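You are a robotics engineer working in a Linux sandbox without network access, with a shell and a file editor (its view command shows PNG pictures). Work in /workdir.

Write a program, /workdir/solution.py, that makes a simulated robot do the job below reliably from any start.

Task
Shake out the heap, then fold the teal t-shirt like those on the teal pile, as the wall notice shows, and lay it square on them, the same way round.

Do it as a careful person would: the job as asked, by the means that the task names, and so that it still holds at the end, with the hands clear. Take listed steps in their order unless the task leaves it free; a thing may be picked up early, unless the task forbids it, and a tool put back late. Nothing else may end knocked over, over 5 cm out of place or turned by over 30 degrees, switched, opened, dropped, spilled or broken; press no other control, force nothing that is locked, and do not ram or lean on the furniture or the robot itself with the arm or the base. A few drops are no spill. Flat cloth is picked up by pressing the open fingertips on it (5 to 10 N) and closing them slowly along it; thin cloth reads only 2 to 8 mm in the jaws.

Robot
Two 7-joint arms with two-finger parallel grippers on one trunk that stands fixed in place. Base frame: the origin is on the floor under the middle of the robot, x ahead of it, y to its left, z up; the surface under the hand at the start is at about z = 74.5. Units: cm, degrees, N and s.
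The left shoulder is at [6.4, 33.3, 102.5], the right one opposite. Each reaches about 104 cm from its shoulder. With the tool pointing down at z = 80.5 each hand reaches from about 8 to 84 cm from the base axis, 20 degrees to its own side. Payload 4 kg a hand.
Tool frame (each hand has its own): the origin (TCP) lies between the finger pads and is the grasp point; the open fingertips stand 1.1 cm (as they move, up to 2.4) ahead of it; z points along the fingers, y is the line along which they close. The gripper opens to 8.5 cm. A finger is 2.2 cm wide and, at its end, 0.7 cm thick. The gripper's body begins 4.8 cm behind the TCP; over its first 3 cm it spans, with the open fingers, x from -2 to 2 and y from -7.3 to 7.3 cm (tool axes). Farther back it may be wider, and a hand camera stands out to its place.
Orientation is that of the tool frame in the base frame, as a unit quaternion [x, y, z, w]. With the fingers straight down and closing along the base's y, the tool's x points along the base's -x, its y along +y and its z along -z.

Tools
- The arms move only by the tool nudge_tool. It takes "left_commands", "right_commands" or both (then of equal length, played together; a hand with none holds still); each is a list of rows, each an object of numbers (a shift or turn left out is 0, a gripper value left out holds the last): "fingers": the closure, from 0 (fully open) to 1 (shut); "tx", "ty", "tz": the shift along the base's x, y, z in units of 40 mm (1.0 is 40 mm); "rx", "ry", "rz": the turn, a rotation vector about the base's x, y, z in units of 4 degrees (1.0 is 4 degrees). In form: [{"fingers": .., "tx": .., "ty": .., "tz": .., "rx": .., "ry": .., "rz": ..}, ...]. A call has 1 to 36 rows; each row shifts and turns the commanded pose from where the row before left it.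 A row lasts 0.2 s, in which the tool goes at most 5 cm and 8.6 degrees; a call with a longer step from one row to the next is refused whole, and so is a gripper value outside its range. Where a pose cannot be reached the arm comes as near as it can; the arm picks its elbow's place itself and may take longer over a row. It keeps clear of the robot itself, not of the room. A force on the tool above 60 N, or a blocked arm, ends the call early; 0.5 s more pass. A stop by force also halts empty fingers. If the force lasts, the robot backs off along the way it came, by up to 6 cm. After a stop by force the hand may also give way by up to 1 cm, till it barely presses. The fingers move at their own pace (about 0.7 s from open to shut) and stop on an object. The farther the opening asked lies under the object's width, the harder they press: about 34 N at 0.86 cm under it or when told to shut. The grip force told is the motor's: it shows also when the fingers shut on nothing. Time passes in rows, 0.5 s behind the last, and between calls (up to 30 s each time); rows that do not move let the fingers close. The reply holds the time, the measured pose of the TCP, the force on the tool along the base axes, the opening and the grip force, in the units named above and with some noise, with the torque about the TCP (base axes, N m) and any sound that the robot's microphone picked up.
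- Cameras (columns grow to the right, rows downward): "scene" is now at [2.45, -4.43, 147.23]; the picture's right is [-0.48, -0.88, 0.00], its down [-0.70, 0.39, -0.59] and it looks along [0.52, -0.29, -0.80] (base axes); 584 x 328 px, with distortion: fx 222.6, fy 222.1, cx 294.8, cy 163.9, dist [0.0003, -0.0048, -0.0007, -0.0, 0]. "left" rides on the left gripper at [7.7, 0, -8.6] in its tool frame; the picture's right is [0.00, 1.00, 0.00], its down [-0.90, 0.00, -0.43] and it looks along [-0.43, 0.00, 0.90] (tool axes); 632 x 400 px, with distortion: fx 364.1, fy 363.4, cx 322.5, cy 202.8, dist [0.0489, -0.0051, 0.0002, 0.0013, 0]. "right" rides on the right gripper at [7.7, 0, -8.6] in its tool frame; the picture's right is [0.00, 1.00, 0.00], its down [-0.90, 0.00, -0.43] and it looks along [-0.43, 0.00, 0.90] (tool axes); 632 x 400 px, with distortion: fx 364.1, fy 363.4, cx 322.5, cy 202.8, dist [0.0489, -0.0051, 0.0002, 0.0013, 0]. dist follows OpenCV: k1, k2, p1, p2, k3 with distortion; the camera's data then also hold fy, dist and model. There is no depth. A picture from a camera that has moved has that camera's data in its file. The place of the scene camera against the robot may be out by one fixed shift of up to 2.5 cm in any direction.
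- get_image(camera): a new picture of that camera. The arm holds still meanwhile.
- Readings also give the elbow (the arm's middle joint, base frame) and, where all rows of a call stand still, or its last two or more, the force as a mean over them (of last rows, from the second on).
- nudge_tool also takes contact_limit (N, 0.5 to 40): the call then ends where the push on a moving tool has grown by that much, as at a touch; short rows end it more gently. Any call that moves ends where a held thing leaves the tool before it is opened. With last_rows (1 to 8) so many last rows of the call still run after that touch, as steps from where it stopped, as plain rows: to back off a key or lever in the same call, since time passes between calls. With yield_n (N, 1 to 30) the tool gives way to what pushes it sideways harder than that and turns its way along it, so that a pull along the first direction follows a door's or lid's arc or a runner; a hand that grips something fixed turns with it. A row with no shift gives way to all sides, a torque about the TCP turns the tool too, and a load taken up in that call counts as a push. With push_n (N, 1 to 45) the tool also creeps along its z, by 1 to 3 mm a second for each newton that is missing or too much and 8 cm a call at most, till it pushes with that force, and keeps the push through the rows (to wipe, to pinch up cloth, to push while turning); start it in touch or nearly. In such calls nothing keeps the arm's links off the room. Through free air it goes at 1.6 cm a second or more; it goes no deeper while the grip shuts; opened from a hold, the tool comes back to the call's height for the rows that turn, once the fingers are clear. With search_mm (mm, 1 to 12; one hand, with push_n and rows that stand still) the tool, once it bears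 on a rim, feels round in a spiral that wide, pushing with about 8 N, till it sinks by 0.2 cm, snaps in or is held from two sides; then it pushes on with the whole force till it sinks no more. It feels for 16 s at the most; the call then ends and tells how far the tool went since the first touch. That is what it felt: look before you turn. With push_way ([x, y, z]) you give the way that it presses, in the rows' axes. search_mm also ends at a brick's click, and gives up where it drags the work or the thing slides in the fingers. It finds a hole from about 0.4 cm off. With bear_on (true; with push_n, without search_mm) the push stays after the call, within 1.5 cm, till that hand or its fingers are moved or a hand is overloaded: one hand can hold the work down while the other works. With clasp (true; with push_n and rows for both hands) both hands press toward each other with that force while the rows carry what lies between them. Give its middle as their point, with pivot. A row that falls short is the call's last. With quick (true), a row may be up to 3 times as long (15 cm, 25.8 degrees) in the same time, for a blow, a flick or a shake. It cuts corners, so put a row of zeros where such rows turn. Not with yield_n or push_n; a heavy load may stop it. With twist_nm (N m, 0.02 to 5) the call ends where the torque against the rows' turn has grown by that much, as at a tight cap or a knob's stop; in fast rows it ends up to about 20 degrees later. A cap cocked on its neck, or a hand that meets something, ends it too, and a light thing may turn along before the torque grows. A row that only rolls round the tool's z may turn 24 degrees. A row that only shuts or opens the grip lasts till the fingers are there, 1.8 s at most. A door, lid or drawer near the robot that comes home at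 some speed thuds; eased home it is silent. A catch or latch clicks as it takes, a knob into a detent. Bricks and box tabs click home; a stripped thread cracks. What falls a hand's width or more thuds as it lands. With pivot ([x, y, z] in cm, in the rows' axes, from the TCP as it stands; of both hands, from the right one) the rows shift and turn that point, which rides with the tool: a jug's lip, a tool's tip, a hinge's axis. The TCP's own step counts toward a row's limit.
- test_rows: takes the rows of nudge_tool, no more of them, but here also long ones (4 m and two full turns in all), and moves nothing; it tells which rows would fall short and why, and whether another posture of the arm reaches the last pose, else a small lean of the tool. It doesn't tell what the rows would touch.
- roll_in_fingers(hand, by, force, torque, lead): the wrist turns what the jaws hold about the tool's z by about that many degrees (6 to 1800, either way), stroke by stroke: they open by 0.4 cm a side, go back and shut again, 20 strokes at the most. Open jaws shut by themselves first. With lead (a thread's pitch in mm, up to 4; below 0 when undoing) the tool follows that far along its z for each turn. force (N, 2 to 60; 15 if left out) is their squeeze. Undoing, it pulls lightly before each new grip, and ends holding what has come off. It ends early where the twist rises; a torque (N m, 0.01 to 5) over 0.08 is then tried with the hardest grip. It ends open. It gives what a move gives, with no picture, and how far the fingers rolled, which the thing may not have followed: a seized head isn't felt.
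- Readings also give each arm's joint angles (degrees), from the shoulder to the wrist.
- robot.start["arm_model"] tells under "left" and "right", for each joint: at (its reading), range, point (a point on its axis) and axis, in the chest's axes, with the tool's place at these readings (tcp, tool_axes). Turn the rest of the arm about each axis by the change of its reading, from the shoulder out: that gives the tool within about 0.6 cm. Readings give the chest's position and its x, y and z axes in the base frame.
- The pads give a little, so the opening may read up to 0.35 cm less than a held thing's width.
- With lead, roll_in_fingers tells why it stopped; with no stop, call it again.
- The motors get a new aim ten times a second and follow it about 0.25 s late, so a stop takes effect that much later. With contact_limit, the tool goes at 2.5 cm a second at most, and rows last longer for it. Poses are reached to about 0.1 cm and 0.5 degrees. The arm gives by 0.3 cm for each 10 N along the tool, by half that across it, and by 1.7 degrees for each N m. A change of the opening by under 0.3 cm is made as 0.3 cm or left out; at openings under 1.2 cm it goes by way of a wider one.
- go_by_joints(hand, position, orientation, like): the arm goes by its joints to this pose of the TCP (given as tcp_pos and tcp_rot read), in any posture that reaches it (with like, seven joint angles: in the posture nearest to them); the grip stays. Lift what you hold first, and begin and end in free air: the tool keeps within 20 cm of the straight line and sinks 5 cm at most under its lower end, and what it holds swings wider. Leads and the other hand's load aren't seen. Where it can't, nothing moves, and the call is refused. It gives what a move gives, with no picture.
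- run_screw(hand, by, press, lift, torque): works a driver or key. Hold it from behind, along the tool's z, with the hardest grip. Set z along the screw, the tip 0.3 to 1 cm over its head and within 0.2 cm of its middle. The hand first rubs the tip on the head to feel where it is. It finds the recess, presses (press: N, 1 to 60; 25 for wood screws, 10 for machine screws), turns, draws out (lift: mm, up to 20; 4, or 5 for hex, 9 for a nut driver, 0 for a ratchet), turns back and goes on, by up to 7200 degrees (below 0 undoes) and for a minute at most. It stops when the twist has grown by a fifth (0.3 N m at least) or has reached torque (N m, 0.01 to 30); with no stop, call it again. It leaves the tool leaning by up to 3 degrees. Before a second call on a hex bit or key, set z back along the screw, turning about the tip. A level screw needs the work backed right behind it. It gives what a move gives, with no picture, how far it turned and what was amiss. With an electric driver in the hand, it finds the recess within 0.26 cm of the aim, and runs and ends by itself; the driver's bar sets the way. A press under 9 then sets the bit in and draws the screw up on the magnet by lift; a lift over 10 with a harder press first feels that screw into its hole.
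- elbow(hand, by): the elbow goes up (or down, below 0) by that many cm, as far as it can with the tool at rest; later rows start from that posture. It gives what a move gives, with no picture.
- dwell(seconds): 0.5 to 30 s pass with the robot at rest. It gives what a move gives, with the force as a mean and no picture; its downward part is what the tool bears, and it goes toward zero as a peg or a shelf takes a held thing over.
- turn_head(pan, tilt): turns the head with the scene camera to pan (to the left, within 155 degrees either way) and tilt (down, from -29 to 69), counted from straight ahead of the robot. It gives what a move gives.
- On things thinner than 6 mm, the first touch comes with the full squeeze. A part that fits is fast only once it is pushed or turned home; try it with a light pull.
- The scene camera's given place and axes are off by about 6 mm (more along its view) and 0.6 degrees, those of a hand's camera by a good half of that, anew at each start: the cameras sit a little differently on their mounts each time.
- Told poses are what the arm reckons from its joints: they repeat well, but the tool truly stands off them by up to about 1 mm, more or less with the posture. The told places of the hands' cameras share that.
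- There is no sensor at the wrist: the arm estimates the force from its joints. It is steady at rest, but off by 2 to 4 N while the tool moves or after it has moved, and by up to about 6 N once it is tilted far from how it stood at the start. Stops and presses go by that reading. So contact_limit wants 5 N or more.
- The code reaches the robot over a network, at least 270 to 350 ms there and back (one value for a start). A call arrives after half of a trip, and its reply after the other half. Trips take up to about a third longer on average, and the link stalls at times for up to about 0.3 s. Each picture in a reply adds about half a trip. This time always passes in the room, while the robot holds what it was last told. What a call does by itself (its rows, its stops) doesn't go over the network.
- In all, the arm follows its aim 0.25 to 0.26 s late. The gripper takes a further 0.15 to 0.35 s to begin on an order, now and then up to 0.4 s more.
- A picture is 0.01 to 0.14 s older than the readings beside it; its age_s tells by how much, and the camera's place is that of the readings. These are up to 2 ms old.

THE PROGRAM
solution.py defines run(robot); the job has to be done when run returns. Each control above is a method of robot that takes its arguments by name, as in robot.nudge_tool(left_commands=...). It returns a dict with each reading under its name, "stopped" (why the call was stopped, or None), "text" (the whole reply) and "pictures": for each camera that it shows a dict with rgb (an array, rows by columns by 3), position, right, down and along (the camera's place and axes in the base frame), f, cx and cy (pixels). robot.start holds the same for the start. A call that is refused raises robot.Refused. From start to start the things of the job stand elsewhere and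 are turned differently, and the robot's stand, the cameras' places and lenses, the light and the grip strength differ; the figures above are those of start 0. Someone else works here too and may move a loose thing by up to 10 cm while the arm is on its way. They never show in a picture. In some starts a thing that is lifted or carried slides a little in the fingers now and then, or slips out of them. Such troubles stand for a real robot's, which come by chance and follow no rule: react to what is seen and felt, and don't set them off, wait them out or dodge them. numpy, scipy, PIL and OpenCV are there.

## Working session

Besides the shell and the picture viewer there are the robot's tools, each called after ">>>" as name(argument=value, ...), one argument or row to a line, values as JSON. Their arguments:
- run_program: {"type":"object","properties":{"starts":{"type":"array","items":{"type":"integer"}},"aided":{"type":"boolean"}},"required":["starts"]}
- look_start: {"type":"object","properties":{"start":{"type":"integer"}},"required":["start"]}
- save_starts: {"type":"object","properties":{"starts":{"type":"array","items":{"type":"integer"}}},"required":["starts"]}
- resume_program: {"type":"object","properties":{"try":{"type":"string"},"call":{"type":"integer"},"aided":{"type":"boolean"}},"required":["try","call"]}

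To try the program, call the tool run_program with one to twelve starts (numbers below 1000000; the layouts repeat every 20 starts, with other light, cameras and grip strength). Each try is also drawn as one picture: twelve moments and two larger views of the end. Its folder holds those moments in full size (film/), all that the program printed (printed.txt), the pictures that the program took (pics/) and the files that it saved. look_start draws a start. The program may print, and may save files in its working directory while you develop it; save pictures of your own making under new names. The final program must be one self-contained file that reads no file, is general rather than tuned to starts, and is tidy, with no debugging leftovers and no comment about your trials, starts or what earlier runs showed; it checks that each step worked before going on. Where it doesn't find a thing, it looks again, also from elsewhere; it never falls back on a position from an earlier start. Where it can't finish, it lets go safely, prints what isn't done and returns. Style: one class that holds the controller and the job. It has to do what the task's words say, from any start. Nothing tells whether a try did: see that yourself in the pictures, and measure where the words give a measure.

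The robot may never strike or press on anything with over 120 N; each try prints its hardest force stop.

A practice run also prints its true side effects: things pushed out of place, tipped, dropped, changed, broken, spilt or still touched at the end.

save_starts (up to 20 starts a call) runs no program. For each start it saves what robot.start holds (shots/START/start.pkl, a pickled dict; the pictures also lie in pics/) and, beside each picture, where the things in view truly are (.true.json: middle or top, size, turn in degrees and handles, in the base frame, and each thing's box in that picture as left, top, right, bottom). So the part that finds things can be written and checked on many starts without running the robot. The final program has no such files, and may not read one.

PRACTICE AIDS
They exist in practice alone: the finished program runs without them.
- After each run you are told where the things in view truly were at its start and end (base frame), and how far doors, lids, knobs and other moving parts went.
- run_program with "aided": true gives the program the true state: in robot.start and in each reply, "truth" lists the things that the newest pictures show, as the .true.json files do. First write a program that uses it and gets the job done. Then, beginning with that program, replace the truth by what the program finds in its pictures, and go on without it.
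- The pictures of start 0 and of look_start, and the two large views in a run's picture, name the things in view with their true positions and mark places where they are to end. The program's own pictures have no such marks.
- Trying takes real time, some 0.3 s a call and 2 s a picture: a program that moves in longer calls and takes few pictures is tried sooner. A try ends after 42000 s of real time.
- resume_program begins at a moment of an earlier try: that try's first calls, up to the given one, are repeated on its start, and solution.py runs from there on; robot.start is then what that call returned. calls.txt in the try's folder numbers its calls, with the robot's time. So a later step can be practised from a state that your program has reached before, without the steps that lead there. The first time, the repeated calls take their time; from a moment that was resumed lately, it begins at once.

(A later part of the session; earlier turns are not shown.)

```bash
cd /workdir/dev; cat src/d1_open.py src/d2_fold.py
```

```text
    # ------------------------------------------------------------ shaking out

    def find_heap(self):
        """The shirt's patch, seen from right above, wherever it lies on the table."""
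        for near in np.array([(-10, 75), (-35, 75), (20, 75), (-10, 102)], float):
            try:
                middle = self.shirt_in(self.look(near, 1.0), near).points.mean(0)
            except RuntimeError:
                continue
            return self.shirt_in(self.look(np.clip(middle, (-30, 62), (30, 95)), 1.0), middle)
        raise RuntimeError("the shirt is not on the table")

    def hang_and_shake(self):
        """Lift the heap by an end that sticks out, shake it, and lay it down full length."""
        tip, azimuth = protrusion(self.find_heap(), self.end)
        self.end = None
        self.pinch({R: dict(at=tip - 2.8 * unit(azimuth), closing=azimuth + 90, gap=6, height=.2)})
        top = pose((-36, 68), 80, 135, 80)
        self.go({R: [shifted(self.poses[R], up=22), top]})
        self.play()
        for _ in range(3):
            self.go({R: shifted(top, (4, 0), -7)}, step=14, turn=24)
            self.creep({R: 0}, 1)
            self.go({R: top}, step=14, turn=24)
            self.creep({R: 0}, 1)
        self.play(quick=True)
        self.go({R: [pose((-2, 65), 46, 110, 40), pose((31, 64), 11, 80, 0)]})
        self.go({L: pose((-31, 52), 30, 90, 30)}, gaps={L: OPEN})
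        self.play()

    def spread_by_the_ends(self):
        """Take the other end too, and lay the shirt down hanging between the hands."""
        cloth = self.shirt_in(self.view(L, 1.0), (-25, 64))
        tail = self.end = cloth.rim[np.argmin(cloth.rim[:, 0])]
        if np.linalg.norm(tail - self.poses[R][:2]) < 52:
            raise RuntimeError("the shirt was not held by an end")
        azimuth = outward(cloth, tail)
        self.pinch({L: dict(at=tail - 3 * unit(azimuth), closing=azimuth + 90, gap=6.5, height=.2)})
        span = np.linalg.norm(self.poses[R][:2] - self.poses[L][:2]) + 4
        right = np.sqrt(span ** 2 - 12 ** 2) - 34
        self.go({L: [pose((-32, 68), 22, 92, 50), pose((-34, 77), 51.5, 95, 88), pose((-34, 77), 43, 95, 80),
                     pose((-34, 54), 12, 95, 30), pose((-34, 49), 4, 95, 20)],
                 R: [pose((right - 2, 78), 25, 90, 30), pose((right, 89), 53.5, 112, 70), pose((right, 89), 45, 108, 60),
                     pose((right, 63), 13, 80, 5), pose((right, 58), 5, 70, 0)]})
        self.release([R], -90, gap=5)

    def lay_by_a_side(self):
        """Take the sleeve that now lies free, and lay the shirt down to the right, collar away."""
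        held, dropped = self.poses[L][:2], self.poses[R][:2]
        way, diagonal = bearing(dropped - held), bearing(np.add(TIP, HEM))
        cloth = self.shirt_in(self.look((-2, 78), park=False), (0, 70))
        fits = []
        for side, end in ((-1, HEM), (1, TIP)):         # the left hand has a corner of the hem, or a sleeve
            turn = way + side * (diagonal + 12)
            guess = np.r_[held - place([0, 0, turn], [2.5 - end[0], end[1]]), turn]
            fits.append(fit(cloth, sleeve(side), around(guess, 5, 12)))
        (frame, share), (_, mirrored) = fits
        if share < max(.5, mirrored):
            self.end = cloth.rim[np.argmax(cloth.rim @ unit(way + 90))]
            raise RuntimeError("no sleeve lies free beside the corner that is held")
        self.end = None
        self.pinch({R: sleeve_top(frame, -1)})
        self.lay_to_the_right(50.5)

    def lay_to_the_right(self, span):
        """Hang the shirt from the side that the hands hold, and lay it down with that side on the right."""
        self.go(abreast([pose((-28, 52), 24, 90, 35), pose((-32, 45), 58, 92, 55)],
                        [pose((-20, 0), 30, 95, 50), pose((-42, 0), 69.5, 122, 80)], span))
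        self.creep({L: 0, R: 0}, 2)
        self.go(abreast([pose((-29, 55), 45, 90, 45), pose((9, 55.5), 10, 60, 30, 70), pose((16, 55.5), 4, 52, 30, 65)],
                        [pose((-25, 0), 53, 110, 70), pose((20, 0), 11, 88, 28), pose((27, 0), 4, 84, 25)], span))
        self.release((L, R), 0, gap=4.5)

    # ------------------------------------------------------------ folding

    def find_side(self, side, guess):
        """One side of the shirt: its frames, the grips on its hem and its sleeve, and if it lies flat."""
        spots = place(guess, [[14 * side, 8], [0, 30], [20 * side, 50]])
        cloth = self.shirt_in(self.look(np.maximum(spots, (-20, 60))), place(guess, [0, 35]))
        body, body_share = fit(cloth, flank(side), around(guess, 5, 8))
        arm, arm_share = fit(cloth, sleeve(side), around(body, 3, 8))
        out = body[2] + 90 - 90 * side
        corner = edge_along(cloth, place(body, [17 * side, 2.5]), out, 11)
        if min(body_share, arm_share) < .45 or corner is None:
            raise RuntimeError("the shirt does not lie open")
        tip = cloth.rim[np.argmin(np.linalg.norm(cloth.rim - place(arm, [side * (TIP[0] + 4), TIP[1]]), axis=1))]
        grips = {L: dict(at=corner - 1.1 * unit(out), closing=body[2] - 20 * (side > 0), gap=4.5, pitch=10),
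                 R: dict(at=tip - TIP_BITE * unit(out), closing=body[2], gap=4.5, pitch=10)}
        tucked = TIP[0] - side * within(arm, tip)[0]
        slack = within(arm, corner)[1] - 2.5
        return SimpleNamespace(side=side, cloth=cloth, body=body, arm=arm, grips=grips, tucked=max(tucked, 0),
                               slack=np.clip(slack, 0, 2.5), flat=min(body_share, arm_share) > .6 and tucked < 6.5 and slack < 5.5)

    def take_side(self, found, grips):
        """Pinch a side with both hands. Returns how far apart they then hold it taut."""
        self.pinch(grips, rise=1.5)
        return np.linalg.norm(grips[R]["at"] - grips[L]["at"]) + found.slack + .3

    def fold_sides(self):
        """Lay the shirt out until it lies flat and face down, and fold both sides in."""
        for _ in range(LAYS):
            found = self.find_side(-1, OPENED)
            if found.flat and found.cloth.printed < 20:
                self.fold_left_side(found)
                found = self.find_side(1, LAID)
                if found.flat and self.fold_right_side(found):
                    return
            self.lay_to_the_right(self.take_side(found, {**found.grips, R: sleeve_top(found.arm, found.side)}))
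        raise RuntimeError("the shirt does not come to lie flat")

    def fold_left_side(self, found):
        """Lift the shirt by its left side, lay it out smooth, and fold that side in."""
        span, short = self.take_side(found, found.grips), found.tucked
        u, v = LAID[:2] + (0, 3)
        near = [pose((u + 2, v), 25, 80, 30), pose((u + 16, v), 52, 72, 50), pose((u + 27, v), 60, 60, 58),
                pose((u + 26.5, v), 46, 60, 52), pose((u - 9, v), 9, 85, 20), pose((u - 19.5, v), 3.5, 90, 20)]
        far = [pose((u - 6, 0), 34, 100, 45), pose((u + 19, 0), 67, 92, 65), pose((u + 43, 0), 75, 85, 70),
               pose((u + 29.5, 0), 60, 88, 55), pose((u - 11, 0), 21, 100, 45), pose((u - 28.5 + .4 * short, 0), 12, 112, 50)]
        self.go(abreast(near, [shifted(p, up=-.93 * short) for p in far], span))
        self.play()
        ends = abreast([pose((u - 11, v), SIDE_Z[0], 90, 15)], [pose((u + 2 - short, 0), SIDE_Z[1], 98, 40)], span - .3)
        self.go({hand: arc(self.poses[hand], ends[hand][0], rise) for hand, rise in ((L, 2), (R, 5))}, step=3.5)
        self.release((L, R), 0, stroke=SIDE_STROKE, gap=SIDE_OPEN)

    def fold_right_side(self, found):
        """Fold the other side in along the first fold, if that one is straight and well placed."""
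        line, bulge = fold_line(found.cloth, found.body, -1, np.arange(4, 57, 2))
        middle = within(line, [found.body[:2], place(found.arm, [0, NAPE[1]])])[:, 0]
        if bulge > 2 or np.abs(middle - STRIP / 2).max() > 3:
            return False
        self.take_side(found, found.grips)
        paths = {}
        for hand, height, rise in ((L, SIDE_Z[0], 3), (R, SIDE_Z[1], 8)):
            across, along = within(line, found.grips[hand]["at"])
            lean_u, lean_v, heading = self.poses[hand][3:]
            end = np.r_[place(line, [2 * (STRIP + 1) - across, along]), height, -lean_u, lean_v, 180 - heading]
            paths[hand] = arc(self.poses[hand], end, rise)
        self.go(paths, step=3.5)
        self.release((L, R), line[2] + 180, stroke=SIDE_STROKE, gap=SIDE_OPEN)
        return True

    def fold_hem(self):
        """Draw the shirt nearer by its hem, and lay the hem up to the shoulders."""
        cloth = self.shirt_in(self.look(place(LAID, [[0, 50], [0, 30], [0, 10]]), .8), place(LAID, [0, 33]))
        frame, size = box(cloth)
        frame[:2] = place(frame, [0, -size[1] / 2])
        lines, bulges = zip(*(fold_line(cloth, frame, side, np.arange(4, 57, 2)) for side in (-1, 1)))
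        widths = within(lines[0], place(lines[1], [[0, 4], [0, 56]]))[:, 0]
        if np.abs(widths - STRIP).max() > 3 or max(bulges) > 2.5 or abs(size[1] - NECK[1]) > 4:
            raise RuntimeError("the sides are not folded in neatly")
        turn, grips = np.mean(lines, 0)[2], {}
        for hand, line, side in zip((L, R), lines, (-1, 1)):
            edge = edge_along(cloth, place(line, [-2 * side, 6]), turn - 90, 10)
            if edge is None:
                raise RuntimeError("the hem is not in view")
            grips[hand] = dict(at=edge + .6 * unit(turn + 90), closing=turn + 90, gap=4, scoop=6, firm=True, heading=180)
        self.pinch(grips)
        paths, up = {}, unit(turn + 90) / unit(turn + 90)[1]
        for hand, side in ((L, -1), (R, 1)):
            at = grips[hand]["at"] + .3 * side * unit(turn)
            paths[hand] = [pose(at + (v - at[1]) * up, height, heading=self.poses[hand][5])
                           for v, height in ((43, 9), (29.5, 23), (46, 25), (61, 16), (HEM_END, HEM_HEIGHT))]
        paths[R][-1][4] = -20
        self.go(paths, step=4)
        self.release((L, R), turn + 90, stroke=HEM_STROKE, gap=HEM_OPEN)
```

```bash
cd /workdir/dev; cat src/e_pile.py src/f_stack.py src/g_job.py src/z_run.py; cat hooks.py x28.py build.sh sub.py
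```

```text
    # ------------------------------------------------------------ the pile

    def find_pile(self, near):
        """Look at the pile from right above it, and note its frame."""
        half = np.array([WIDTH, LENGTH]) / 2
        shape = outline(half * [(-1, .75), (-1, -1), (1, -1), (1, .75)])
        for _ in range(4):
            cloth = patch(self.look(near, PILE_TOP - .6), near, least=300)
            if cloth is None:
                near = np.array([(near[0] + 30) % 90, 78.])
                continue
            frame, share = fit(cloth, shape, [np.r_[at, turn] for at in (cloth.points.mean(0), near)
                                              for turn in range(-30, 31, 15)])
            if share > .6 and np.linalg.norm(frame[:2] - near) < 9:
                self.pile = frame
                return frame
            near = frame[:2]
        raise RuntimeError("the pile is not in view")

    def push_pile(self, goal):
        """Slide the pile along one arc to a frame, with both open fingertips against a long side."""
        start = self.pile
        turn, chord = goal[2] - start[2], goal[:2] - start[:2]
        way = within(np.r_[0, 0, start[2] + turn / 2], chord)
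        side = -np.sign(way[0])
        offset = np.clip((side * WIDTH / 2 * way[1] - 300 * np.radians(turn)) / way[0], -11, 11)
        frames = [np.r_[start[:2] + share * place([0, 0, turn * (share - 1) / 2], chord), start[2] + turn * share]
                  for share in np.linspace(0, 1, 7)]

        def against(frame, clear):
            at = place(frame, [side * (WIDTH / 2 + 1.1 + clear), offset])
            return stance(R, at, frame[2] + 90, OPEN, .5, pitch=0 if side > 0 else 20, heading=0, firm=True)

        ready = against(start, 3.5)
        self.go({R: [shifted(ready, up=16), ready]}, gaps={R: OPEN})
        self.go({R: against(start, -1)}, step=1.2)
        self.go({R: [against(frame, 0) for frame in frames[1:]]}, step=3)
        self.go({R: against(goal, 3.5)}, step=2)
        self.play()

    def move_pile(self, goal, tolerance):
        """Push the pile until it lies this near to a frame."""
        for _ in range(3):
            self.push_pile(goal)
            miss = within(goal, self.find_pile(goal[:2])[:2])
            if abs(miss[0]) < tolerance:
                return
        raise RuntimeError("the pile did not go where it was pushed")

    # ------------------------------------------------------------ turning over onto the pile

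    def find_package(self, near):
        """Look at the folded shirt from above: its frame and size."""
        frame, size = box(self.shirt_in(self.look(near, 1.0), near))
        if abs(size[0] - WIDTH) > 4.5 or abs(size[1] - LENGTH) > 4.5:
            raise RuntimeError("the folded shirt is not the size of those on the pile")
        return frame, size

    def slide_package(self):
        """Draw the folded shirt to the left under the fingertips of both hands."""
        frame, size = self.find_package(np.array([LAID[0], 66]))
        marks = {L: [5 - size[0] / 2, 4.5 - size[1] / 2], R: [6.5 - size[0] / 2, 24 - size[1] / 2]}
        starts, ends = ({hand: stance(hand, place(f, mark), f[2], 2, .6, pitch=18)
                         for hand, mark in marks.items()} for f in (frame, PACKAGE))
        self.go({hand: [shifted(p, up=10), shifted(p, up=3)] for hand, p in starts.items()}, gaps={L: 2, R: 2})
        self.go(starts, step=1.5)
        self.play()
        self.bear(starts, 8)
        self.go({hand: shifted(p, up=self.poses[hand][2] - starts[hand][2]) for hand, p in ends.items()}, step=3)
        self.go({hand: shifted(p, up=8) for hand, p in ends.items()})

    def fetch_pile(self):
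        """Slide the pile up beside the folded shirt, where both hands reach it."""
        frame, size = self.package = self.find_package(PACKAGE[:2])
        self.home = self.find_pile(self.pile[:2])
        for room, tolerance in ((9, 5), (3, 1)):
            goal = place(frame, [(size[0] + WIDTH) / 2 + room, LANDING[1]])
            self.move_pile(np.r_[goal, frame[2] + LANDING[2]], tolerance)

    def turn_over(self):
        """Take the left edge with both hands and roll the shirt over, low, onto the pile.

        The hands turn with the cloth, as far as the arms allow, so that its halves keep together.
        """
        frame, size = self.package
        cloth = self.shirt_in(self.look(frame[:2], 1.0), frame[:2])
        grips = {}
        for hand, inside, inward in ((L, [8, 8 if FLIP_CORNER else 4] - size / 2, FLIP_CORNER), (R, [0, FLIP_FAR - size[1] / 2], 0)):
            inward += frame[2]
            edge = edge_along(cloth, place(frame, inside), inward + 180, 22)
            if edge is None:
                raise RuntimeError("the folded shirt's edge is not in view")
            grips[hand] = dict(at=edge + 2.35 * unit(inward), closing=inward, gap=5.5, firm=True, heading=inward + 90,
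                               **(dict(scoop=22, pitch=10) if hand == L and FLIP_CORNER else dict(scoop=18, pitch=25)))
        self.pinch(grips, force=12, rise=1.5)
        self.stacked = True
        turn = self.pile[2] - LANDING[2]
        mirror = np.r_[self.pile[:2] - place([0, 0, turn], LANDING[:2]), turn]
        paths = {L: [], R: []}
        for hand in paths:
            start = self.poses[hand]
            end = place(mirror, within(frame, grips[hand]["at"]) * [-1, 1])
            for share, height, turned in zip((.1, .27, .6, .82, 1), (.6 * FLIP_TOP, .92 * FLIP_TOP, FLIP_TOP, FLIP_TOP, FLIP_HEIGHT), FLIP_TIMING):
                tips = np.r_[start[:2] + share * (end - start[:2]), height]
                if hand == L:
                    lean = start[3:5] + share * ((22, 24) - start[3:5])
                    paths[L].append(np.r_[tips, lean, start[5] - FLIP_ROLL * share ** .8])
                else:
                    over = Rotation.from_rotvec(np.r_[unit(turn + 90), 0] * FLIP_TURN * turned, degrees=True)
                    paths[R].append(pose_from(tips, over.as_matrix() @ attitude(start), start[5]))
        self.go(paths, step=4)
        self.creep({L: FLIP_OPEN, R: FLIP_OPEN}, 4, .15 * unit(turn), .02)
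        self.go({hand: shifted(self.poses[hand], (FLIP_STROKE - (hand == L)) * unit(turn - .5 * FLIP_CORNER * (hand == L))) for hand in paths}, step=2)
        self.go({hand: shifted(self.poses[hand], up=7) for hand in paths})

    def check_stack(self):
        """See that the shirt lies face up and square on the pile."""
        self.look(self.pile[:2], PILE_TOP + 1)

    def return_pile(self):
        """Slide the pile back to where it stood."""
        if self.home is not None:
            self.find_pile(self.pile[:2])
            self.move_pile(self.home, 1.5)
            self.home = None

    # ------------------------------------------------------------ the job

    def let_go(self):
        """Put down on the table what a hand still holds, and lift both hands clear."""
        self.rows = []
        for hand in (L, R):
            self.resync(hand)
        carrier = next((hand for hand in (R, L) if self.holds(hand) and self.poses[hand][2] > 12), None)
        free = [hand for hand in (L, R) if hand != carrier]
        self.creep({hand: max(self.gap(hand), 4.5) for hand in free}, 5)
        self.go({hand: shifted(self.poses[hand], up=max(0, 12 - self.poses[hand][2])) for hand in free})
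        if carrier != L:
            self.go({L: self.aside()})
        self.play()
        if carrier:
            here = self.poses[carrier]
            spot = np.clip(here[:2], (-32, 62), (25 if self.home is None else -26, 72))
            self.go({carrier: [pose(spot, max(here[2], 25), 100, 30), pose(spot, 7, 100, 20)]})
            self.release([carrier], 90, gap=5)
            self.play()
            self.end = spot

    def clear_pile(self):
        """Take the shirt off the pile again, if it lies there."""
        if not self.stacked:
            return
        cloth = patch(self.look(self.pile[:2] - (8, 0), 2), self.pile[:2], least=300)
        if cloth is None:
            raise RuntimeError("the pile is not in view")
        beyond = (np.abs(within(self.pile, cloth.rim)) - (WIDTH / 2, LENGTH / 2)).max(1) * (cloth.rim[:, 1] > NEAR_EDGE + 2)
        if beyond.max() > 8:
            tip = cloth.rim[np.argmax(beyond)]
            grip = dict(at=tip - 3 * unit(outward(cloth, tip)), closing=outward(cloth, tip) + 90, height=.4)
        else:
            grip = dict(at=place(self.pile, [-8, 12]), closing=self.pile[2], height=PILE_TOP + .6)
        self.stacked = False
        self.pinch({R: dict(grip, gap=6)})
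        self.go({R: [shifted(self.poses[R], up=25), pose((-34, 70), 70, 130, 75)]})
        self.play()
        self.let_go()

    def attempt(self, *steps):
        """Take these steps in turn. Returns what went wrong, with the hands free, or None."""
        try:
            for step in steps:
                step()
            return None
        except (RuntimeError, self.robot.Refused) as error:
            trouble = f"{step.__name__.replace('_', ' ')}: {error}"
        for _ in range(2):
            try:
                self.let_go()
                break
            except (RuntimeError, self.robot.Refused):
                continue
        return trouble

    def locate_pile(self):
        self.find_pile(np.array([60, 77.]) if self.pile is None else self.pile[:2])

    def work(self):
        """Do the job, beginning anew from the heap where a step goes wrong."""
        for _ in range(ATTEMPTS):
            trouble = self.attempt(
                self.clear_pile, self.return_pile, self.locate_pile,
                self.hang_and_shake, self.spread_by_the_ends, self.lay_by_a_side,
                self.fold_sides, self.fold_hem,
                self.slide_package, self.fetch_pile, self.turn_over, self.check_stack)
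            if trouble is None:
                break
            print(f"A step went wrong ({trouble}).")
        else:
            print("Not done: the shirt does not lie neatly folded on the pile.")
        if self.attempt(self.return_pile) and self.attempt(self.return_pile):
            print("Not done: the pile is not back in its place.")


def run(robot):
    ShirtFolder(robot).work()


# ---- dev hooks
import json, os, sys, time
np.set_printoptions(precision=1, suppress=True, linewidth=190)
DRY = bool(os.environ.get('DRY'))
def start_no():
    try: return int(os.getcwd().split('start')[-1])
    except Exception: return int(os.environ.get('START', 0))
def tt(p): return (np.asarray(p, float) - ORIGIN) @ AXES.T
class Spy:
    def __init__(s, r):
        s.r = r; s.start = r.start; s.Refused = r.Refused; s.t0 = time.time(); s.out = sys.stdout if DRY else open('log.txt', 'w'); s.n = 0; s.last = r.start; s.slabs = None; s.shirt = None; s.prev = ''; s.limit = None
        s.log('begin', time.strftime('%H:%M:%S'))
    def log(s, *a): s.out.write(' '.join(map(str, a)) + '\n'); s.out.flush()
    def who(s):
        f = sys._getframe(2); o = []
        while f:
            if f.f_code.co_name not in ('play', 'view', 'run', 'dev', '<module>', 'f', 'work') and 'self' in f.f_locals and isinstance(f.f_locals['self'], ShirtFolder): o.append(f.f_code.co_name)
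            f = f.f_back
        return '<'.join(o[:2])
    def nudge_tool(s, **k):
        if s.limit and time.time() > s.limit: raise KeyboardInterrupt
        r = s.last = s.r.nudge_tool(**k); s.n += 1; o = f"#{s.n}[{r['t']:.1f}|{time.time()-s.t0:.0f}] {s.who()}({len(k.get('left_commands') or k.get('right_commands'))})"
        for h in (L, R):
            if h + '_commands' in k:
                p = tt(np.array(r[h+'_tcp_pos']) + 2.4 * Rotation.from_quat(r[h+'_tcp_rot']).as_matrix()[:, 2])
                o += f" {h[0].upper()}{p} F{(AXES@r[h+'_ft_force']).round().astype(int)} g{r[h+'_finger_gap']:.2f}" + (f" q{','.join(str(round(x)) for x in r[h+'_joint angles'])}" if DRY or r['stopped'] or len(k.get(h+'_commands')) > 9 else '')
        for l in r['text'].split('\n'):
            if l and not l.startswith(('t:', 'left_', 'right_', 'chest', 'head pan', 'stops so far', 'taken')) and 'allow a turn' not in l: o += '\n   ! ' + l[:200]
        s.log(o); return r
    def get_image(s, camera):
        r = s.r.get_image(camera=camera); s.n += 1; tr = r.get('truth'); o = ''; sl = []
        for t in (tr['things'] if isinstance(tr, dict) else tr or []):
            if 'own_corners' in t: s.shirt = t; o += f" shirt {tt(t['own_corners']).round(1).tolist()} neck {tt(t['neck'])} open {t['lies_open']} top {t['top_z']-74.5:.1f}"
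            elif 'folded' in t['name']: sl.append(np.r_[tt(t['centre']), t['yaw'] + 135])
        if sl: s.slabs = sorted(sl, key=lambda x: -x[2]); o += ' pile ' + ' '.join(str(x[[0, 1, 3]]) for x in s.slabs)
        s.log(f'#{s.n} pic {camera}' + (o if o != s.prev else '')); s.prev = o; return r
    def turn_head(s, **k): s.n += 1; s.last = s.r.turn_head(**k); return s.last
    def elbow(s, **k):
        s.n += 1; s.last = r = s.r.elbow(**k); s.log(f"#{s.n}[{r['t']:.1f}] elbow {k} q{np.round(r[k['hand']+'_joint angles'])} {r['stopped']}"); return r
    def go_by_joints(s, **k):
        s.n += 1; s.last = r = s.r.go_by_joints(**k); s.log(f"#{s.n}[{r['t']:.1f}] joints {k['hand']} like{np.round(k['like'])} q{np.round(r[k['hand']+'_joint angles'])} {r['stopped']}"); return r
    def dwell(s, **k): s.n += 1; s.last = s.r.dwell(**k); return s.last
def dev(robot, f, minutes=None):
    spy = Spy(robot); c = ShirtFolder(spy); c.log = spy.log; g = globals(); g['print'] = spy.log
    if minutes: spy.limit = time.time() + 60 * minutes
    for name in ('fit', 'box', 'fold_line'):
        def wrap(fn=g[name], name=name):
            def w(*a, **k):
                r = fn(*a, **k); spy.log('  ', name, sys._getframe(1).f_code.co_name, r[0], np.round(r[1], 2).tolist()); return r
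            return w
        g[name] = wrap()
    try: f(c)
    except RuntimeError as e: spy.log('ERROR', e)
    except KeyboardInterrupt: spy.log('LATE')
    finally: json.dump({k: np.asarray(v).tolist() for k, v in spy.last.items() if 'joint angles' in k or 'gap' in k}, open('end.json', 'w'))
k=start_no()%20; V={}
ATTEMPTS=2
if k%4==1: V.update(FLIP_TOP=14)
if k%4==2: V.update(FLIP_ROLL=50,FLIP_HEIGHT=6,FLIP_TIMING=(.15,.45,.8,1,1))
if k%4==3: V.update(FLIP_CORNER=0,FLIP_ROLL=0)
if k%3==1: V.update(TIP_BITE=2.5)
if k%3==2: V.update(SIDE_Z=(1.6,2.4),SIDE_OPEN=1.6)
globals().update(V)
def old_like(c,span):
    c.go(abreast([pose((-33,50),22,90,35),pose((-40,52),59,95,55)],[pose((-16,0),27,90,50),pose((-34,0),69,116,80)],span)); c.creep({L:0,R:0},2)
    c.go(abreast([pose((-33,55),50,92,50),pose((9,55.5),10,60,30,70),pose((16,55.5),4,52,30,65)],[pose((-24,0),57,110,70),pose((22,0),11,86,26),pose((29,0),4,82,22)],span)); c.release((L,R),0,gap=4.5)
def peek(c):
    if k%2: c.lay_to_the_right=lambda span:old_like(c,span)
    pinch,creep=c.pinch,c.creep
    def p(grips,**k):
        c.log('   grips',[(h[0],np.round(g['at'],1).tolist(),stance(h,**g)[3:].round().tolist()) for h,g in grips.items()]); pinch(grips,**k)
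        if c.step=='turn_over': c.robot.get_image(camera=L); c.robot.get_image(camera=R)
    def r(gaps,*a,**k):
        if c.step=='turn_over' and gaps.get(L)==FLIP_OPEN: c.play(); c.robot.get_image(camera=L); c.robot.get_image(camera='scene')
        creep(gaps,*a,**k)
    c.pinch,c.creep=p,r
    for s in 'clear_pile return_pile let_go hang_and_shake spread_by_the_ends lay_by_a_side lay_to_the_right find_side fold_left_side fold_right_side fold_hem slide_package fetch_pile turn_over check_stack'.split():
        def w(*a,f=getattr(c,s),s=s):
            c.log('==',s); c.step=s; r=f(*a)
            if s=='find_side': c.log('   side',r.side,'flat',r.flat,'printed',round(r.cloth.printed),'tucked',round(r.tucked,1),'slack',round(r.slack,1))
            if s=='check_stack':
                c.go({R:shifted(c.poses[R],(10,0),-12)}); c.play(); c.robot.get_image(camera=R); c.go({R:shifted(c.poses[R],(-20,0))}); c.play(); c.robot.get_image(camera=R)
            return r
        w.__name__=s; setattr(c,s,w)
def job(c):
    c.log(V); peek(c); c.robot.turn_head(pan=-38,tilt=42); c.work()
def run(robot): dev(robot,job,minutes=165)
#!/bin/sh
# build.sh [experiment]: solution.py = src/* (+ hooks + experiment)
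cd /workdir/dev
if [ -n "$1" ]; then cat src/[a-y]*_*.py hooks.py $1.py > ../solution.py; else cat src/*.py > ../solution.py; fi
def sub(f,a,b):
    f='/workdir/dev/'+f; s=open(f).read(); assert s.count(a)==1,(f,a,s.count(a)); open(f,'w').write(s.replace(a,b))
A,B,C,D1,D2,E_,F,G=('src/'+n for n in 'a_base.py b_ctl.py c_grip.py d1_open.py d2_fold.py e_pile.py f_stack.py g_job.py'.split())
```

```bash
cd /workdir/dev; cat loc.py hands.py; wc -l cloth.py; cat t1.py t2.py hm.py; ls *.py | tr '\n' ' '; nproc
```

```text
"""local robot = mock arms + my cloth model.  S=Sim(srcdir, overrides); S.c = ShirtFolder"""
import sys,os,glob,types,time,pickle
sys.path.insert(0,'/workdir/dev')
import cloth as CL, hands as HS, render as RD, mock as MK
import numpy as np, cv2
from scipy.spatial.transform import Rotation as Rot
np.set_printoptions(precision=1,suppress=True,linewidth=170)
PAT=dict(hem=(25,0),pit=(25.3,40),cuff=(30,38.8),tip=(37,50.5),sh=(22.5,61),neck=(7.5,65.7))
class Robot(MK.Mock):
    def __init__(s,x,n=0,**kw):
        super().__init__(n); s.x=x; s.w=HS.World(H=PAT,**{**dict(Lb=1.55,mu_c=.8,mu_t=.45),**kw}); s.c=s.w.c; s.c.set_pile(65.7,76.2,-4); s.H=dict(zip(('left','right'),s.w.h)); s.film=None; s.verbose=True
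        s.sync()
    def tab(s,p,R): return s.x.AXES@(p-s.x.ORIGIN),s.x.AXES@R
    def sync(s):
        for h in s.arm: s.H[h].p,s.H[h].R=s.tab(*s.arm[h].fk(s.q[h])[:2])
    def rep(s):
        for h in s.arm: s.gap[h]=0 if s.H[h].read<.01 else min(s.H[h].read,.9) if s.H[h].state=='held' else s.H[h].read
        r=super().rep()
        for h in s.arm:
            c,Rm,_,_=s.arm[h].fk(s.q[h]); z=c[2]-74.5+(2.4-s.x.fingertip_retreat(s.gap[h]))*Rm[2,2]-1.1*abs(Rm[2,0])-(s.gap[h]/2+.7)*abs(Rm[2,1]); r[h+'_ft_force']=np.array([0,0,9. if z<1 else 0])
        return r
    def nudge_tool(s,left_commands=None,right_commands=None,quick=False,**kw):
        C={h:r for h,r in (('left',left_commands),('right',right_commands)) if r}; n=len(next(iter(C.values()))); cur={h:s.arm[h].fk(s.q[h])[:2] for h in C}
        for i in range(n):
            for h in C:
                r=C[h][i]; p,R=cur[h]
                cur[h]=p+4*np.array([r[k] for k in('tx','ty','tz')]),Rot.from_rotvec(np.radians(4*np.array([r[k] for k in('rx','ry','rz')]))).as_matrix()@R
                if 'fingers' in r: s.H[h].aim=8.5*(1-r['fingers'])
            s.w.advance(.22,[s.tab(*cur[h]) if h in C else None for h in ('left','right')])
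            if s.film is not None and any(len(h.ids) for h in s.w.h): s.film.append(s.c.X.copy())
        s.w.advance(.6); r=super().nudge_tool(left_commands,right_commands,quick)
        if s.verbose and (r['text'] or s.clear[0]<11): print('  ',r['text'].strip(),'clear',s.clear)
        return r
    def elbow(s,hand,by): return s.rep()
    def get_image(s,camera):
        x=s.x; p=dict(s.start['pictures'][camera]); c,Rm,_,_=s.arm[camera].fk(s.q[camera])
        p.update(position=c+Rm@[7.7,0,-8.6],right=Rm@[0,1,0],down=Rm@[-.903,0,-.43],along=Rm@[-.43,0,.903])
        im=np.full(p['rgb'].shape,(150,160,158),np.uint8); Hh,W=im.shape[:2]
        poly=x.place(s.c.pile,np.array([(-1,-1),(1,-1),(1,1),(-1,1)])*[14.3,18.3]); P=x.outline(np.r_[poly,poly[:1]])[0]
        cv2.fillPoly(im,[(np.stack(x.project(p,np.c_[P,0*P[:,0]+3.3]),1).clip(-3e3,3e3)*8).astype(np.int32)],(40,110,115),shift=3)
        X=s.c.X.astype(float); al=x.AXES@p['along']; z=(X-x.AXES@(p['position']-x.ORIGIN))@al
        tid,B,D=RD.raster(np.stack(x.project(p,X),1),z,s.c.T,W,Hh); m=tid>=0; im=im.reshape(-1,3); im[m]=RD.cloth_pixels(s.c,X,tid[m],B[m],al).clip(0,255)
        p['rgb']=im.reshape(Hh,W,3); return {'pictures':{camera:p}}
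class Sim:
    def __init__(s,src='src',over={},n=0,extra='',**kw):
        s.x=x=types.ModuleType('x'); exec(''.join(open(f).read() for f in sorted(glob.glob(f'/workdir/dev/{src}/[a-y]*_*.py')))+extra,x.__dict__); x.__dict__.update(over)
        s.r=Robot(x,n,**kw); s.cl=s.r.c; s.f=x.ShirtFolder(s.r); s.f.pile=np.array(s.cl.pile,float); s.ims=[]
    def flat(s,u,v,turn,up=False):
        m=s.x.place([u,v,turn],[0,32]); s.cl.flat(*m,turn+90,up); s.r.w.advance(.4)
    def snap(s,tag='',box=(-50,40,40,122),sc=3.6,el=90,X=None):
        im=np.ascontiguousarray(RD.view(s.cl,X,box=box,s=sc,el=el)); cv2.putText(im,f'{tag} {(s.cl.X if X is None else X)[:,2].max():.1f}',(3,12),0,.4,(0,0,255),1)
        for u in range(-40,41,10): cv2.line(im,(int((u-box[0])*sc),im.shape[0]-8),(int((u-box[0])*sc),im.shape[0]),(0,0,0))
        s.ims.append(im); return im
    def do(s,*steps,snap=True):
        for st in steps:
            t=time.time(); getattr(s.f,st)(); s.f.play(); print(st,f'{time.time()-t:.0f}s',flush=True)
            if snap: s.snap(st)
    def at(s,*P): return np.array([s.r.w.at(*p) for p in P])
    def save(s,k): pickle.dump((s.cl.X.copy(),s.cl.pile),open(f'/tmp/{k}.pkl','wb'))
    def load(s,k):
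        X,p=pickle.load(open(f'/tmp/{k}.pkl','rb')); s.put(X); s.cl.set_pile(*p); s.f.pile=np.array(p,float)
    def put(s,X):
        for h in s.r.w.h: h.drop()
        s.cl.x[:,:s.cl.n]=X.T; s.cl.v[:]=0; s.cl.stamp+=5; s.cl.still=0; s.r.w.advance(.1)
    def side(s,tag='',X=None):
        """view from the left (v to the right), for hanging shapes"""
        X=np.array(s.cl.X if X is None else X,float); Y=np.c_[X[:,1]-80,X[:,2]+45,-X[:,0]+60]; p=s.cl.pile; s.cl.pile=(300,0,0); im=s.snap(tag,X=Y); s.cl.pile=p; return im
def branch(S,jobs,par=1):
    """run each job (callable) in a forked copy; gather the images"""
    out=[]; tag=os.getpid()
    for a in range(0,len(jobs),par):
        ps=[]
        for i in range(a,min(a+par,len(jobs))):
            sys.stdout.flush(); p=os.fork()
            if not p:
                S.ims=[]
                try: jobs[i]()
                except Exception as e: print('ERR',i,repr(e)); S.ims+=[np.zeros((20,20,3),np.uint8)]*2
                pickle.dump(S.ims,open(f'/tmp/br{tag}_{i}.pkl','wb')); sys.stdout.flush(); os._exit(0)
            ps.append(p)
        for p in ps: os.waitpid(p,0)
    for i in range(len(jobs)): out+=pickle.load(open(f'/tmp/br{tag}_{i}.pkl','rb'))
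    return out
"""Gripper model on top of my cloth simulator (table frame, z from the table top)."""
from cloth import *
from scipy.spatial.transform import Rotation as Rot
def down(close,tilt=0,az=0):
    """tool frame: fingers closing along azimuth close"""
    a=np.radians(close); y=np.array([np.cos(a),np.sin(a),0]); z=np.array([0,0,-1.]); R=np.c_[np.cross(y,z),y,z]
    b=np.radians(az); return Rot.from_rotvec(np.radians(tilt)*np.array([np.sin(b),-np.cos(b),0])).as_matrix()@R
def tip_ahead(gap): return 2.4-1.3*(gap/8.5)**2.6
class Hand:
    def __init__(s,cl):
        s.c=cl; s.p=np.array([0,0,200.]); s.R=down(0); s.gap=8.5; s.aim=8.5; s.ids=np.zeros(0,int); s.loc=np.zeros((0,3)); s.state='open'; s.read=8.5; s.layers=0; s.depth=99
    def local(s): return (s.c.X-s.p)@s.R
    def drop(s):
        c=s.c; c.w[s.ids]=1; had=len(s.ids); s.ids=np.zeros(0,int); s.state='open'; c.still=0
        if had:
            v=c.v.copy(); near=np.r_[np.linalg.norm(c.X-s.p,axis=1)<9,np.zeros(c.N-c.n,bool)]
            for i in range(14): c.v[:]=0; c.step(1 if i<8 else 2)
            c.v[:]=v*~near
    def fingers(s,dt):
        c=s.c
        if s.aim>s.gap+1e-6:
            if len(s.ids): s.drop()
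            s.gap=min(s.aim,s.gap+12*dt); s.read=s.gap; s.state='open'
        elif s.aim<s.gap-1e-6 and s.state!='held':
            g=max(s.aim,s.gap-6*dt); tz=tip_ahead(s.gap)
            if s.state=='open':
                L=s.local(); pad=(np.abs(L[:,0])<1.1+.42*c.h)&(L[:,2]<tz+.7+1.1*abs(s.R[2,0]))&(L[:,2]>-4)&(c.w[:c.n]>0)
                if (pad&(np.abs(L[:,1])<s.gap/2+1.2)).any():
                    i=np.nonzero(pad&(np.abs(np.abs(L[:,1])-s.gap/2-.35)<.5*c.h)&(L[:,2]>tz-3))[0]
                    s.ids=i; s.loc=L[i].copy(); s.sg=np.sign(L[i,1]); c.w[i]=0; s.state='closing'; s.z0=c.X[i,2].copy(); s.g0=s.gap
                    s.mid=np.nonzero(pad&(np.abs(L[:,1])<s.gap/2)&(c.w[:c.n]>0))[0]
            if s.state=='closing':
                c.still=0; y=s.loc[:,1]-s.sg*(s.gap-g)/2; s.loc[:,1]=s.sg*np.maximum(s.sg*y,.3+.8*(s.z0-.1).clip(0,1.2))
                L=(c.X[s.mid]-s.p)@s.R; over=L[:,1]-L[:,1].clip(-g/2-.2,g/2+.2)
                c.v[:,s.mid]+=(-s.R[:,1][:,None]*over*(9000*dt)+np.array([0,0,2200*dt])[:,None]).astype(F)
                if g<.9:
                    L=s.local(); i=np.union1d(s.ids,s.mid[np.abs(L[s.mid,1])<1.3]); i=i[(L[i,2]<tz+1.2)]
                    c.w[s.ids]=1; s.ids=i; s.loc=L[i].copy(); c.w[i]=0; s.state='held' if len(i) else 'open'
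                    s.read=min(2.5,.14+.018*len(i)*(c.h/1.9)**2); s.gap=g=s.read
            if s.state!='held': s.gap=s.read=g
    def drive(s,p,R,dt):
        s.p,s.R=p,R
        if len(s.ids):
            T=s.loc@R.T+p
            if s.state=='closing': T[:,2]=s.z0
            T[:,2]=np.maximum(T[:,2],.1); s.c.v[:,s.ids]=((T-s.c.X[s.ids])/dt).T
class World:
    def __init__(s,**kw):
        s.c=Cloth(**kw); s.h=[Hand(s.c),Hand(s.c)]; s.t=0; s.awake=0; s.on_frame=None; s.ft=0
    def advance(s,T,goal=None):
        """goal: per hand (p,R) or None"""
        c=s.c; goal=goal or [None,None]; A=[]
        for h,g in zip(s.h,goal):
            g=g or (h.p,h.R); A.append((h.p.copy(),h.R.copy(),np.asarray(g[0],float),Rot.from_matrix(g[1]@h.R.T).as_rotvec()))
            if len(h.ids) and (np.abs(A[-1][2]-h.p).max()>1e-3 or np.abs(A[-1][3]).max()>1e-4): c.still=0
        t=0
        while t<T-1e-9:
            sleep=c.still>.25
            if sleep: dt=min(.02,T-t)
            else:
                k=c.plan(); dt=k*c.dt
            t+=dt; f=min(1,t/T)
            for h,(p0,R0,p1,w) in zip(s.h,A):
                h.fingers(dt); th=np.linalg.norm(w)*f; R=R0
                if th>1e-9:
                    a=w*f/th; K=np.array([[0,-a[2],a[1]],[a[2],0,-a[0]],[-a[1],a[0],0]]); R=(np.eye(3)+np.sin(th)*K+(1-np.cos(th))*K@K)@R0
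                h.drive(p0+(p1-p0)*f,R,dt)
            if not sleep:
                c.step(k); s.awake+=dt
                moving=any(len(h.ids) and (h.state=='closing' or np.abs(a[2]-a[0]).max()>1e-3) for h,a in zip(s.h,A))
                c.still=c.still+dt if not moving and np.percentile(np.abs(c.v[:,:c.n:7]).max(0),97)<.7 else 0
                if c.still>.25: c.v[:]=0
        s.t+=t
    # direct helpers for strategy tests
    def pinch(s,spots,gap=4.5):
        for h,q in zip(s.h,spots):
            if q is None: continue
            h.drop(); h.gap=h.aim=gap; h.R=down(q[2]); h.p=np.array([q[0],q[1],(q[3] if len(q)>3 else 0)+2.3]); h.aim=0
        s.advance(gap/6+.1)
    def path(s,L=None,R=None,speed=22,turn=(0,0)):
        n=len(L if L is not None else R)
        for k in range(n):
            g=[None if P is None else (np.array(P[k],float),Rot.from_euler('z',a/n,degrees=True).as_matrix()@h.R) for P,h,a in zip((L,R),s.h,turn)]
            s.advance(max(.05,max(np.linalg.norm(x[0]-h.p) for x,h in zip(g,s.h) if x)/speed),g)
    def release(s,which=(0,1),wait=.8):
        s.advance(.3)
        for k in which: s.h[k].aim=5
        s.advance(wait)
    def at(s,px,py): return s.c.X[s.c.near(px,py)].astype(float)
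def crossings(c):
    X=c.X.astype(float); E,T=c.E,c.T
    m=cKDTree(X[E].mean(1)).sparse_distance_matrix(cKDTree(X[T].mean(1)),c.h*1.15,output_type='ndarray'); e,t=E[m['i']],T[m['j']]
    k=~(e[:,:,None]==t[:,None,:]).any((1,2)); e,t=e[k],t[k]
    o=X[e[:,0]]; d=X[e[:,1]]-o; a=X[t[:,0]]; e1=X[t[:,1]]-a; e2=X[t[:,2]]-a; p=np.cross(d,e2); det=(e1*p).sum(1)+1e-12; s=o-a; u=(s*p).sum(1)/det; q=np.cross(s,e1); v=(d*q).sum(1)/det; w=(e2*q).sum(1)/det
    k=(u>0)&(v>0)&(u+v<1)&(w>0)&(w<1); e,t=e[k],t[k]; far=np.linalg.norm(c.M[e[:,0],:2]-c.M[t[:,0],:2],axis=1)>5
    return int((~far).sum()),int(far.sum()),e,t
def hang(w,m0,m1,r=2.2):
    """start hanging from two pattern points, hands along v"""
    c=w.c
    for h in w.h: h.drop()
    d=np.subtract(m1,m0); D=np.hypot(*d); e=d/D; nrm=np.array([e[1],-e[0]]); P=c.M[:,:2]-m0
    sg=1 if (P@nrm).mean()>0 else -1
    rng=np.random.default_rng(int(D*100)); a=P@e; b=P@nrm*sg
    c.x[:,:c.n]=c.M[:,2]*.13*sg+.8*np.sin(a/7+rng.uniform(0,6))*b/50+.004*np.minimum(b,0)**2*rng.choice([-1,1]),a-D/2+76,85-b; c.v[:]=0; c.still=0; c.stamp+=5
    for h,m in zip(w.h,(m0,m1)):
        j=np.nonzero(np.hypot(*(c.M[:,:2]-m).T)<r)[0]; h.R=down(90); h.p=c.X[j].mean(0).astype(float); h.ids=j; h.loc=h.local()[j]; c.w[j]=0; h.state='held'; h.aim=h.gap=0
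    return D
218 cloth.py
"""t1.py FILTER runs: top views of the looks; FILTER = step, or after:step"""
from st import *
def looks(run):
    fs=sorted(f for f in glob.glob(f'/workdir/runs/{run}/pics/*.png') if not os.path.basename(f).startswith('000'))
    out=[];k=0;step=prev=None;cur=None
    for l in open(f'/workdir/runs/{run}/log.txt'):
        if l.startswith('== '): prev=step; step=l.split()[1]; cur=None
        elif re.match(r'#\d+ pic',l):
            if k>=len(fs): break
            n=os.path.basename(fs[k])[:-4];k+=1
            if cur is None: cur=types.SimpleNamespace(step=step,prev=prev,pics=[],fits=[],truth=None,grips=[],run=run,call=int(l[1:].split()[0])); out.append(cur)
            cur.pics.append(n)
            if ' shirt ' in l: cur.truth=np.array(eval(l.split(' shirt ')[1].split(' neck')[0]))
        elif l.startswith(('   fit','   box','   fold_line')):
            if out: out[-1].fits.append(l.strip()); cur=None
        elif l.startswith('   grips'):
            if out and not out[-1].grips: out[-1].grips+= [g[1] for g in eval(l[9:])]
            cur=None
        elif 'pinch' in l or 'push' in l: cur=None
    return out
if __name__=='__main__':
    flt=sys.argv[1]; ims=[]
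    for r in sys.argv[2:]:
        r=os.path.basename(r.rstrip('/'))
        for g in looks(r):
            if flt in (g.step,f'after:{g.prev}'):
                F=frames(g); pts=[]
                if g.step=='find_side' and len(F)>=2:
                    side=1 if g.prev=='fold_left_side' else -1; pts=[x.place(F[0],x.flank(side)[0])[::2],x.place(F[1],x.sleeve(side)[0])[::2]]
                if g.truth is not None: pts.append(g.truth[:,:2])
                ims.append(draw(view(g),eval(os.environ.get('BOX','(-48,42,40,121)')),pts,sc=float(os.environ.get('SC',1)),label=f"{r[9:]}#{g.call} "+' '.join(f.split()[-1] for f in g.fits[:3])))
    sheet(ims[int(os.environ.get('A',0)):int(os.environ.get('B',20))],int(os.environ.get('C',5))); print(len(ims))
"""t2.py run:call ... : top views of the looks that begin at (or just after) these calls"""
from t1 import *
def get(spec):
    r,c=spec.split(':'); r=r if '_' in r else f'028_start{r}'
    return next(g for g in looks(r) if g.call>=int(c))
if __name__=='__main__':
    ims=[]
    for s in sys.argv[1:]:
        g=get(s); ims.append(draw(view(g,float(os.environ.get('H',.4))),eval(os.environ.get('BOX','(-48,42,40,121)')),[g.truth[:,:2]] if g.truth is not None and os.environ.get('T') else [],sc=float(os.environ.get('SC',1)),label=f"{g.run[9:]}#{g.call} {g.prev}"))
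    sheet(ims,int(os.environ.get('C',4)))
from st import *
from scipy import ndimage as nd
def heights(P,frame,lo=0,hi=11,half=(20,23),px=6):
    a,b=np.meshgrid(np.arange(-half[0],half[0],1/px),np.arange(half[1],-half[1],-1/px)); uv=x.place(frame,np.dstack([a,b]))
    G=[]
    for p in P:
        g=np.log(p['rgb'].astype(np.float32).sum(2)+10); g=cv2.GaussianBlur(g,(0,0),.7)-cv2.GaussianBlur(g,(0,0),4); G.append(g)
    zs=np.arange(lo,hi,.15); C=[]
    bl=lambda z:cv2.GaussianBlur(z,(0,0),px*.7)
    for z in zs:
        W=[]
        for p,g in zip(P,G):
            c,r=(t.astype(np.float32) for t in x.project(p,np.dstack([uv,0*a+z]))); W.append(cv2.remap(g,c,r,cv2.INTER_LINEAR))
        s=0;n=0
        for i in range(len(W)):
            for j in range(i):
                s=s+bl(W[i]*W[j])/np.sqrt(bl(W[i]**2)*bl(W[j]**2)+1e-10); n+=1
        C.append(s/n)
    C=np.array(C); C=nd.gaussian_filter(C,(1,2,2)); H=nd.median_filter(zs[C.argmax(0)],7)
    c,r=(t.astype(np.float32) for t in x.project(P[0],np.dstack([uv,nd.gaussian_filter(H,3)]))); rgb=cv2.remap(P[0]['rgb'],c,r,cv2.INTER_LINEAR)
    return H,(255*(rgb/255)**.75).astype(np.uint8),C.max(0)
def show(H,rgb,base,half=(20,23),px=6,label=''):
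    im=cv2.applyColorMap(np.clip((H-base)/6*255,0,255).astype(np.uint8),cv2.COLORMAP_JET)[...,::-1].copy()
    for i in range(20,H.shape[0],30):
        for j in range(12,H.shape[1]-15,27): cv2.putText(im,f'{H[i,j+8]-base:.1f}',(j,i+3),0,.3,(0,0,0))
    for m in (im,rgb): cv2.rectangle(m,(int((half[0]-14.3)*px),int((half[1]-18.6)*px)),(int((half[0]+14.3)*px),int((half[1]+18.6)*px)),(255,255,255))
    cv2.putText(rgb,label,(3,12),0,.45,(200,0,0))
    return [cv2.resize(m,None,fx=1.5,fy=1.5,interpolation=cv2.INTER_CUBIC) for m in (rgb,im)]
if __name__=='__main__':
    ims=[]
    for r in sys.argv[1:]:
        g=[g for g in groups(r) if g.step=='check_stack'][-1]
        L=open(f'/workdir/runs/{r}/log.txt').read(); L=L[:L.rindex('== check_stack')]+L[L.rindex('== check_stack'):].split('== return')[0]
        fr=np.array(re.findall(r' pile \[([^\]]*)\]',L)[-1].split(),float)
        H,rgb,q=heights([pic(r,n) for n in g.pics if 'right' in n][:3],fr); ims+=show(H,rgb,3.9,label=r)
    sheet(ims,4)
bot.py cloth.py dry.py dry2.py exp006.py exp019.py exp020.py exp021.py exp022.py fl.py fl2.py fl3.py geo.py hands.py hm.py hooks.py ix.py jit.py k1.py kin.py l1.py l2.py l3.py l4.py l5.py l6.py l7.py l8.py l9.py lib.py loc.py m0.py m1.py m2.py m2b.py m3.py m4.py m5.py mock.py mont.py n0.py n1.py p1.py p2.py per.py render.py script.py seq.py st.py sub.py t1.py t10.py t11.py t12.py t13.py t14.py t15.py t2.py t3.py t4.py t5.py t6.py t7.py t8.py t9.py tl.py tm.py tv.py v2.py x23.py x24.py x25.py x27.py x28.py 2
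```

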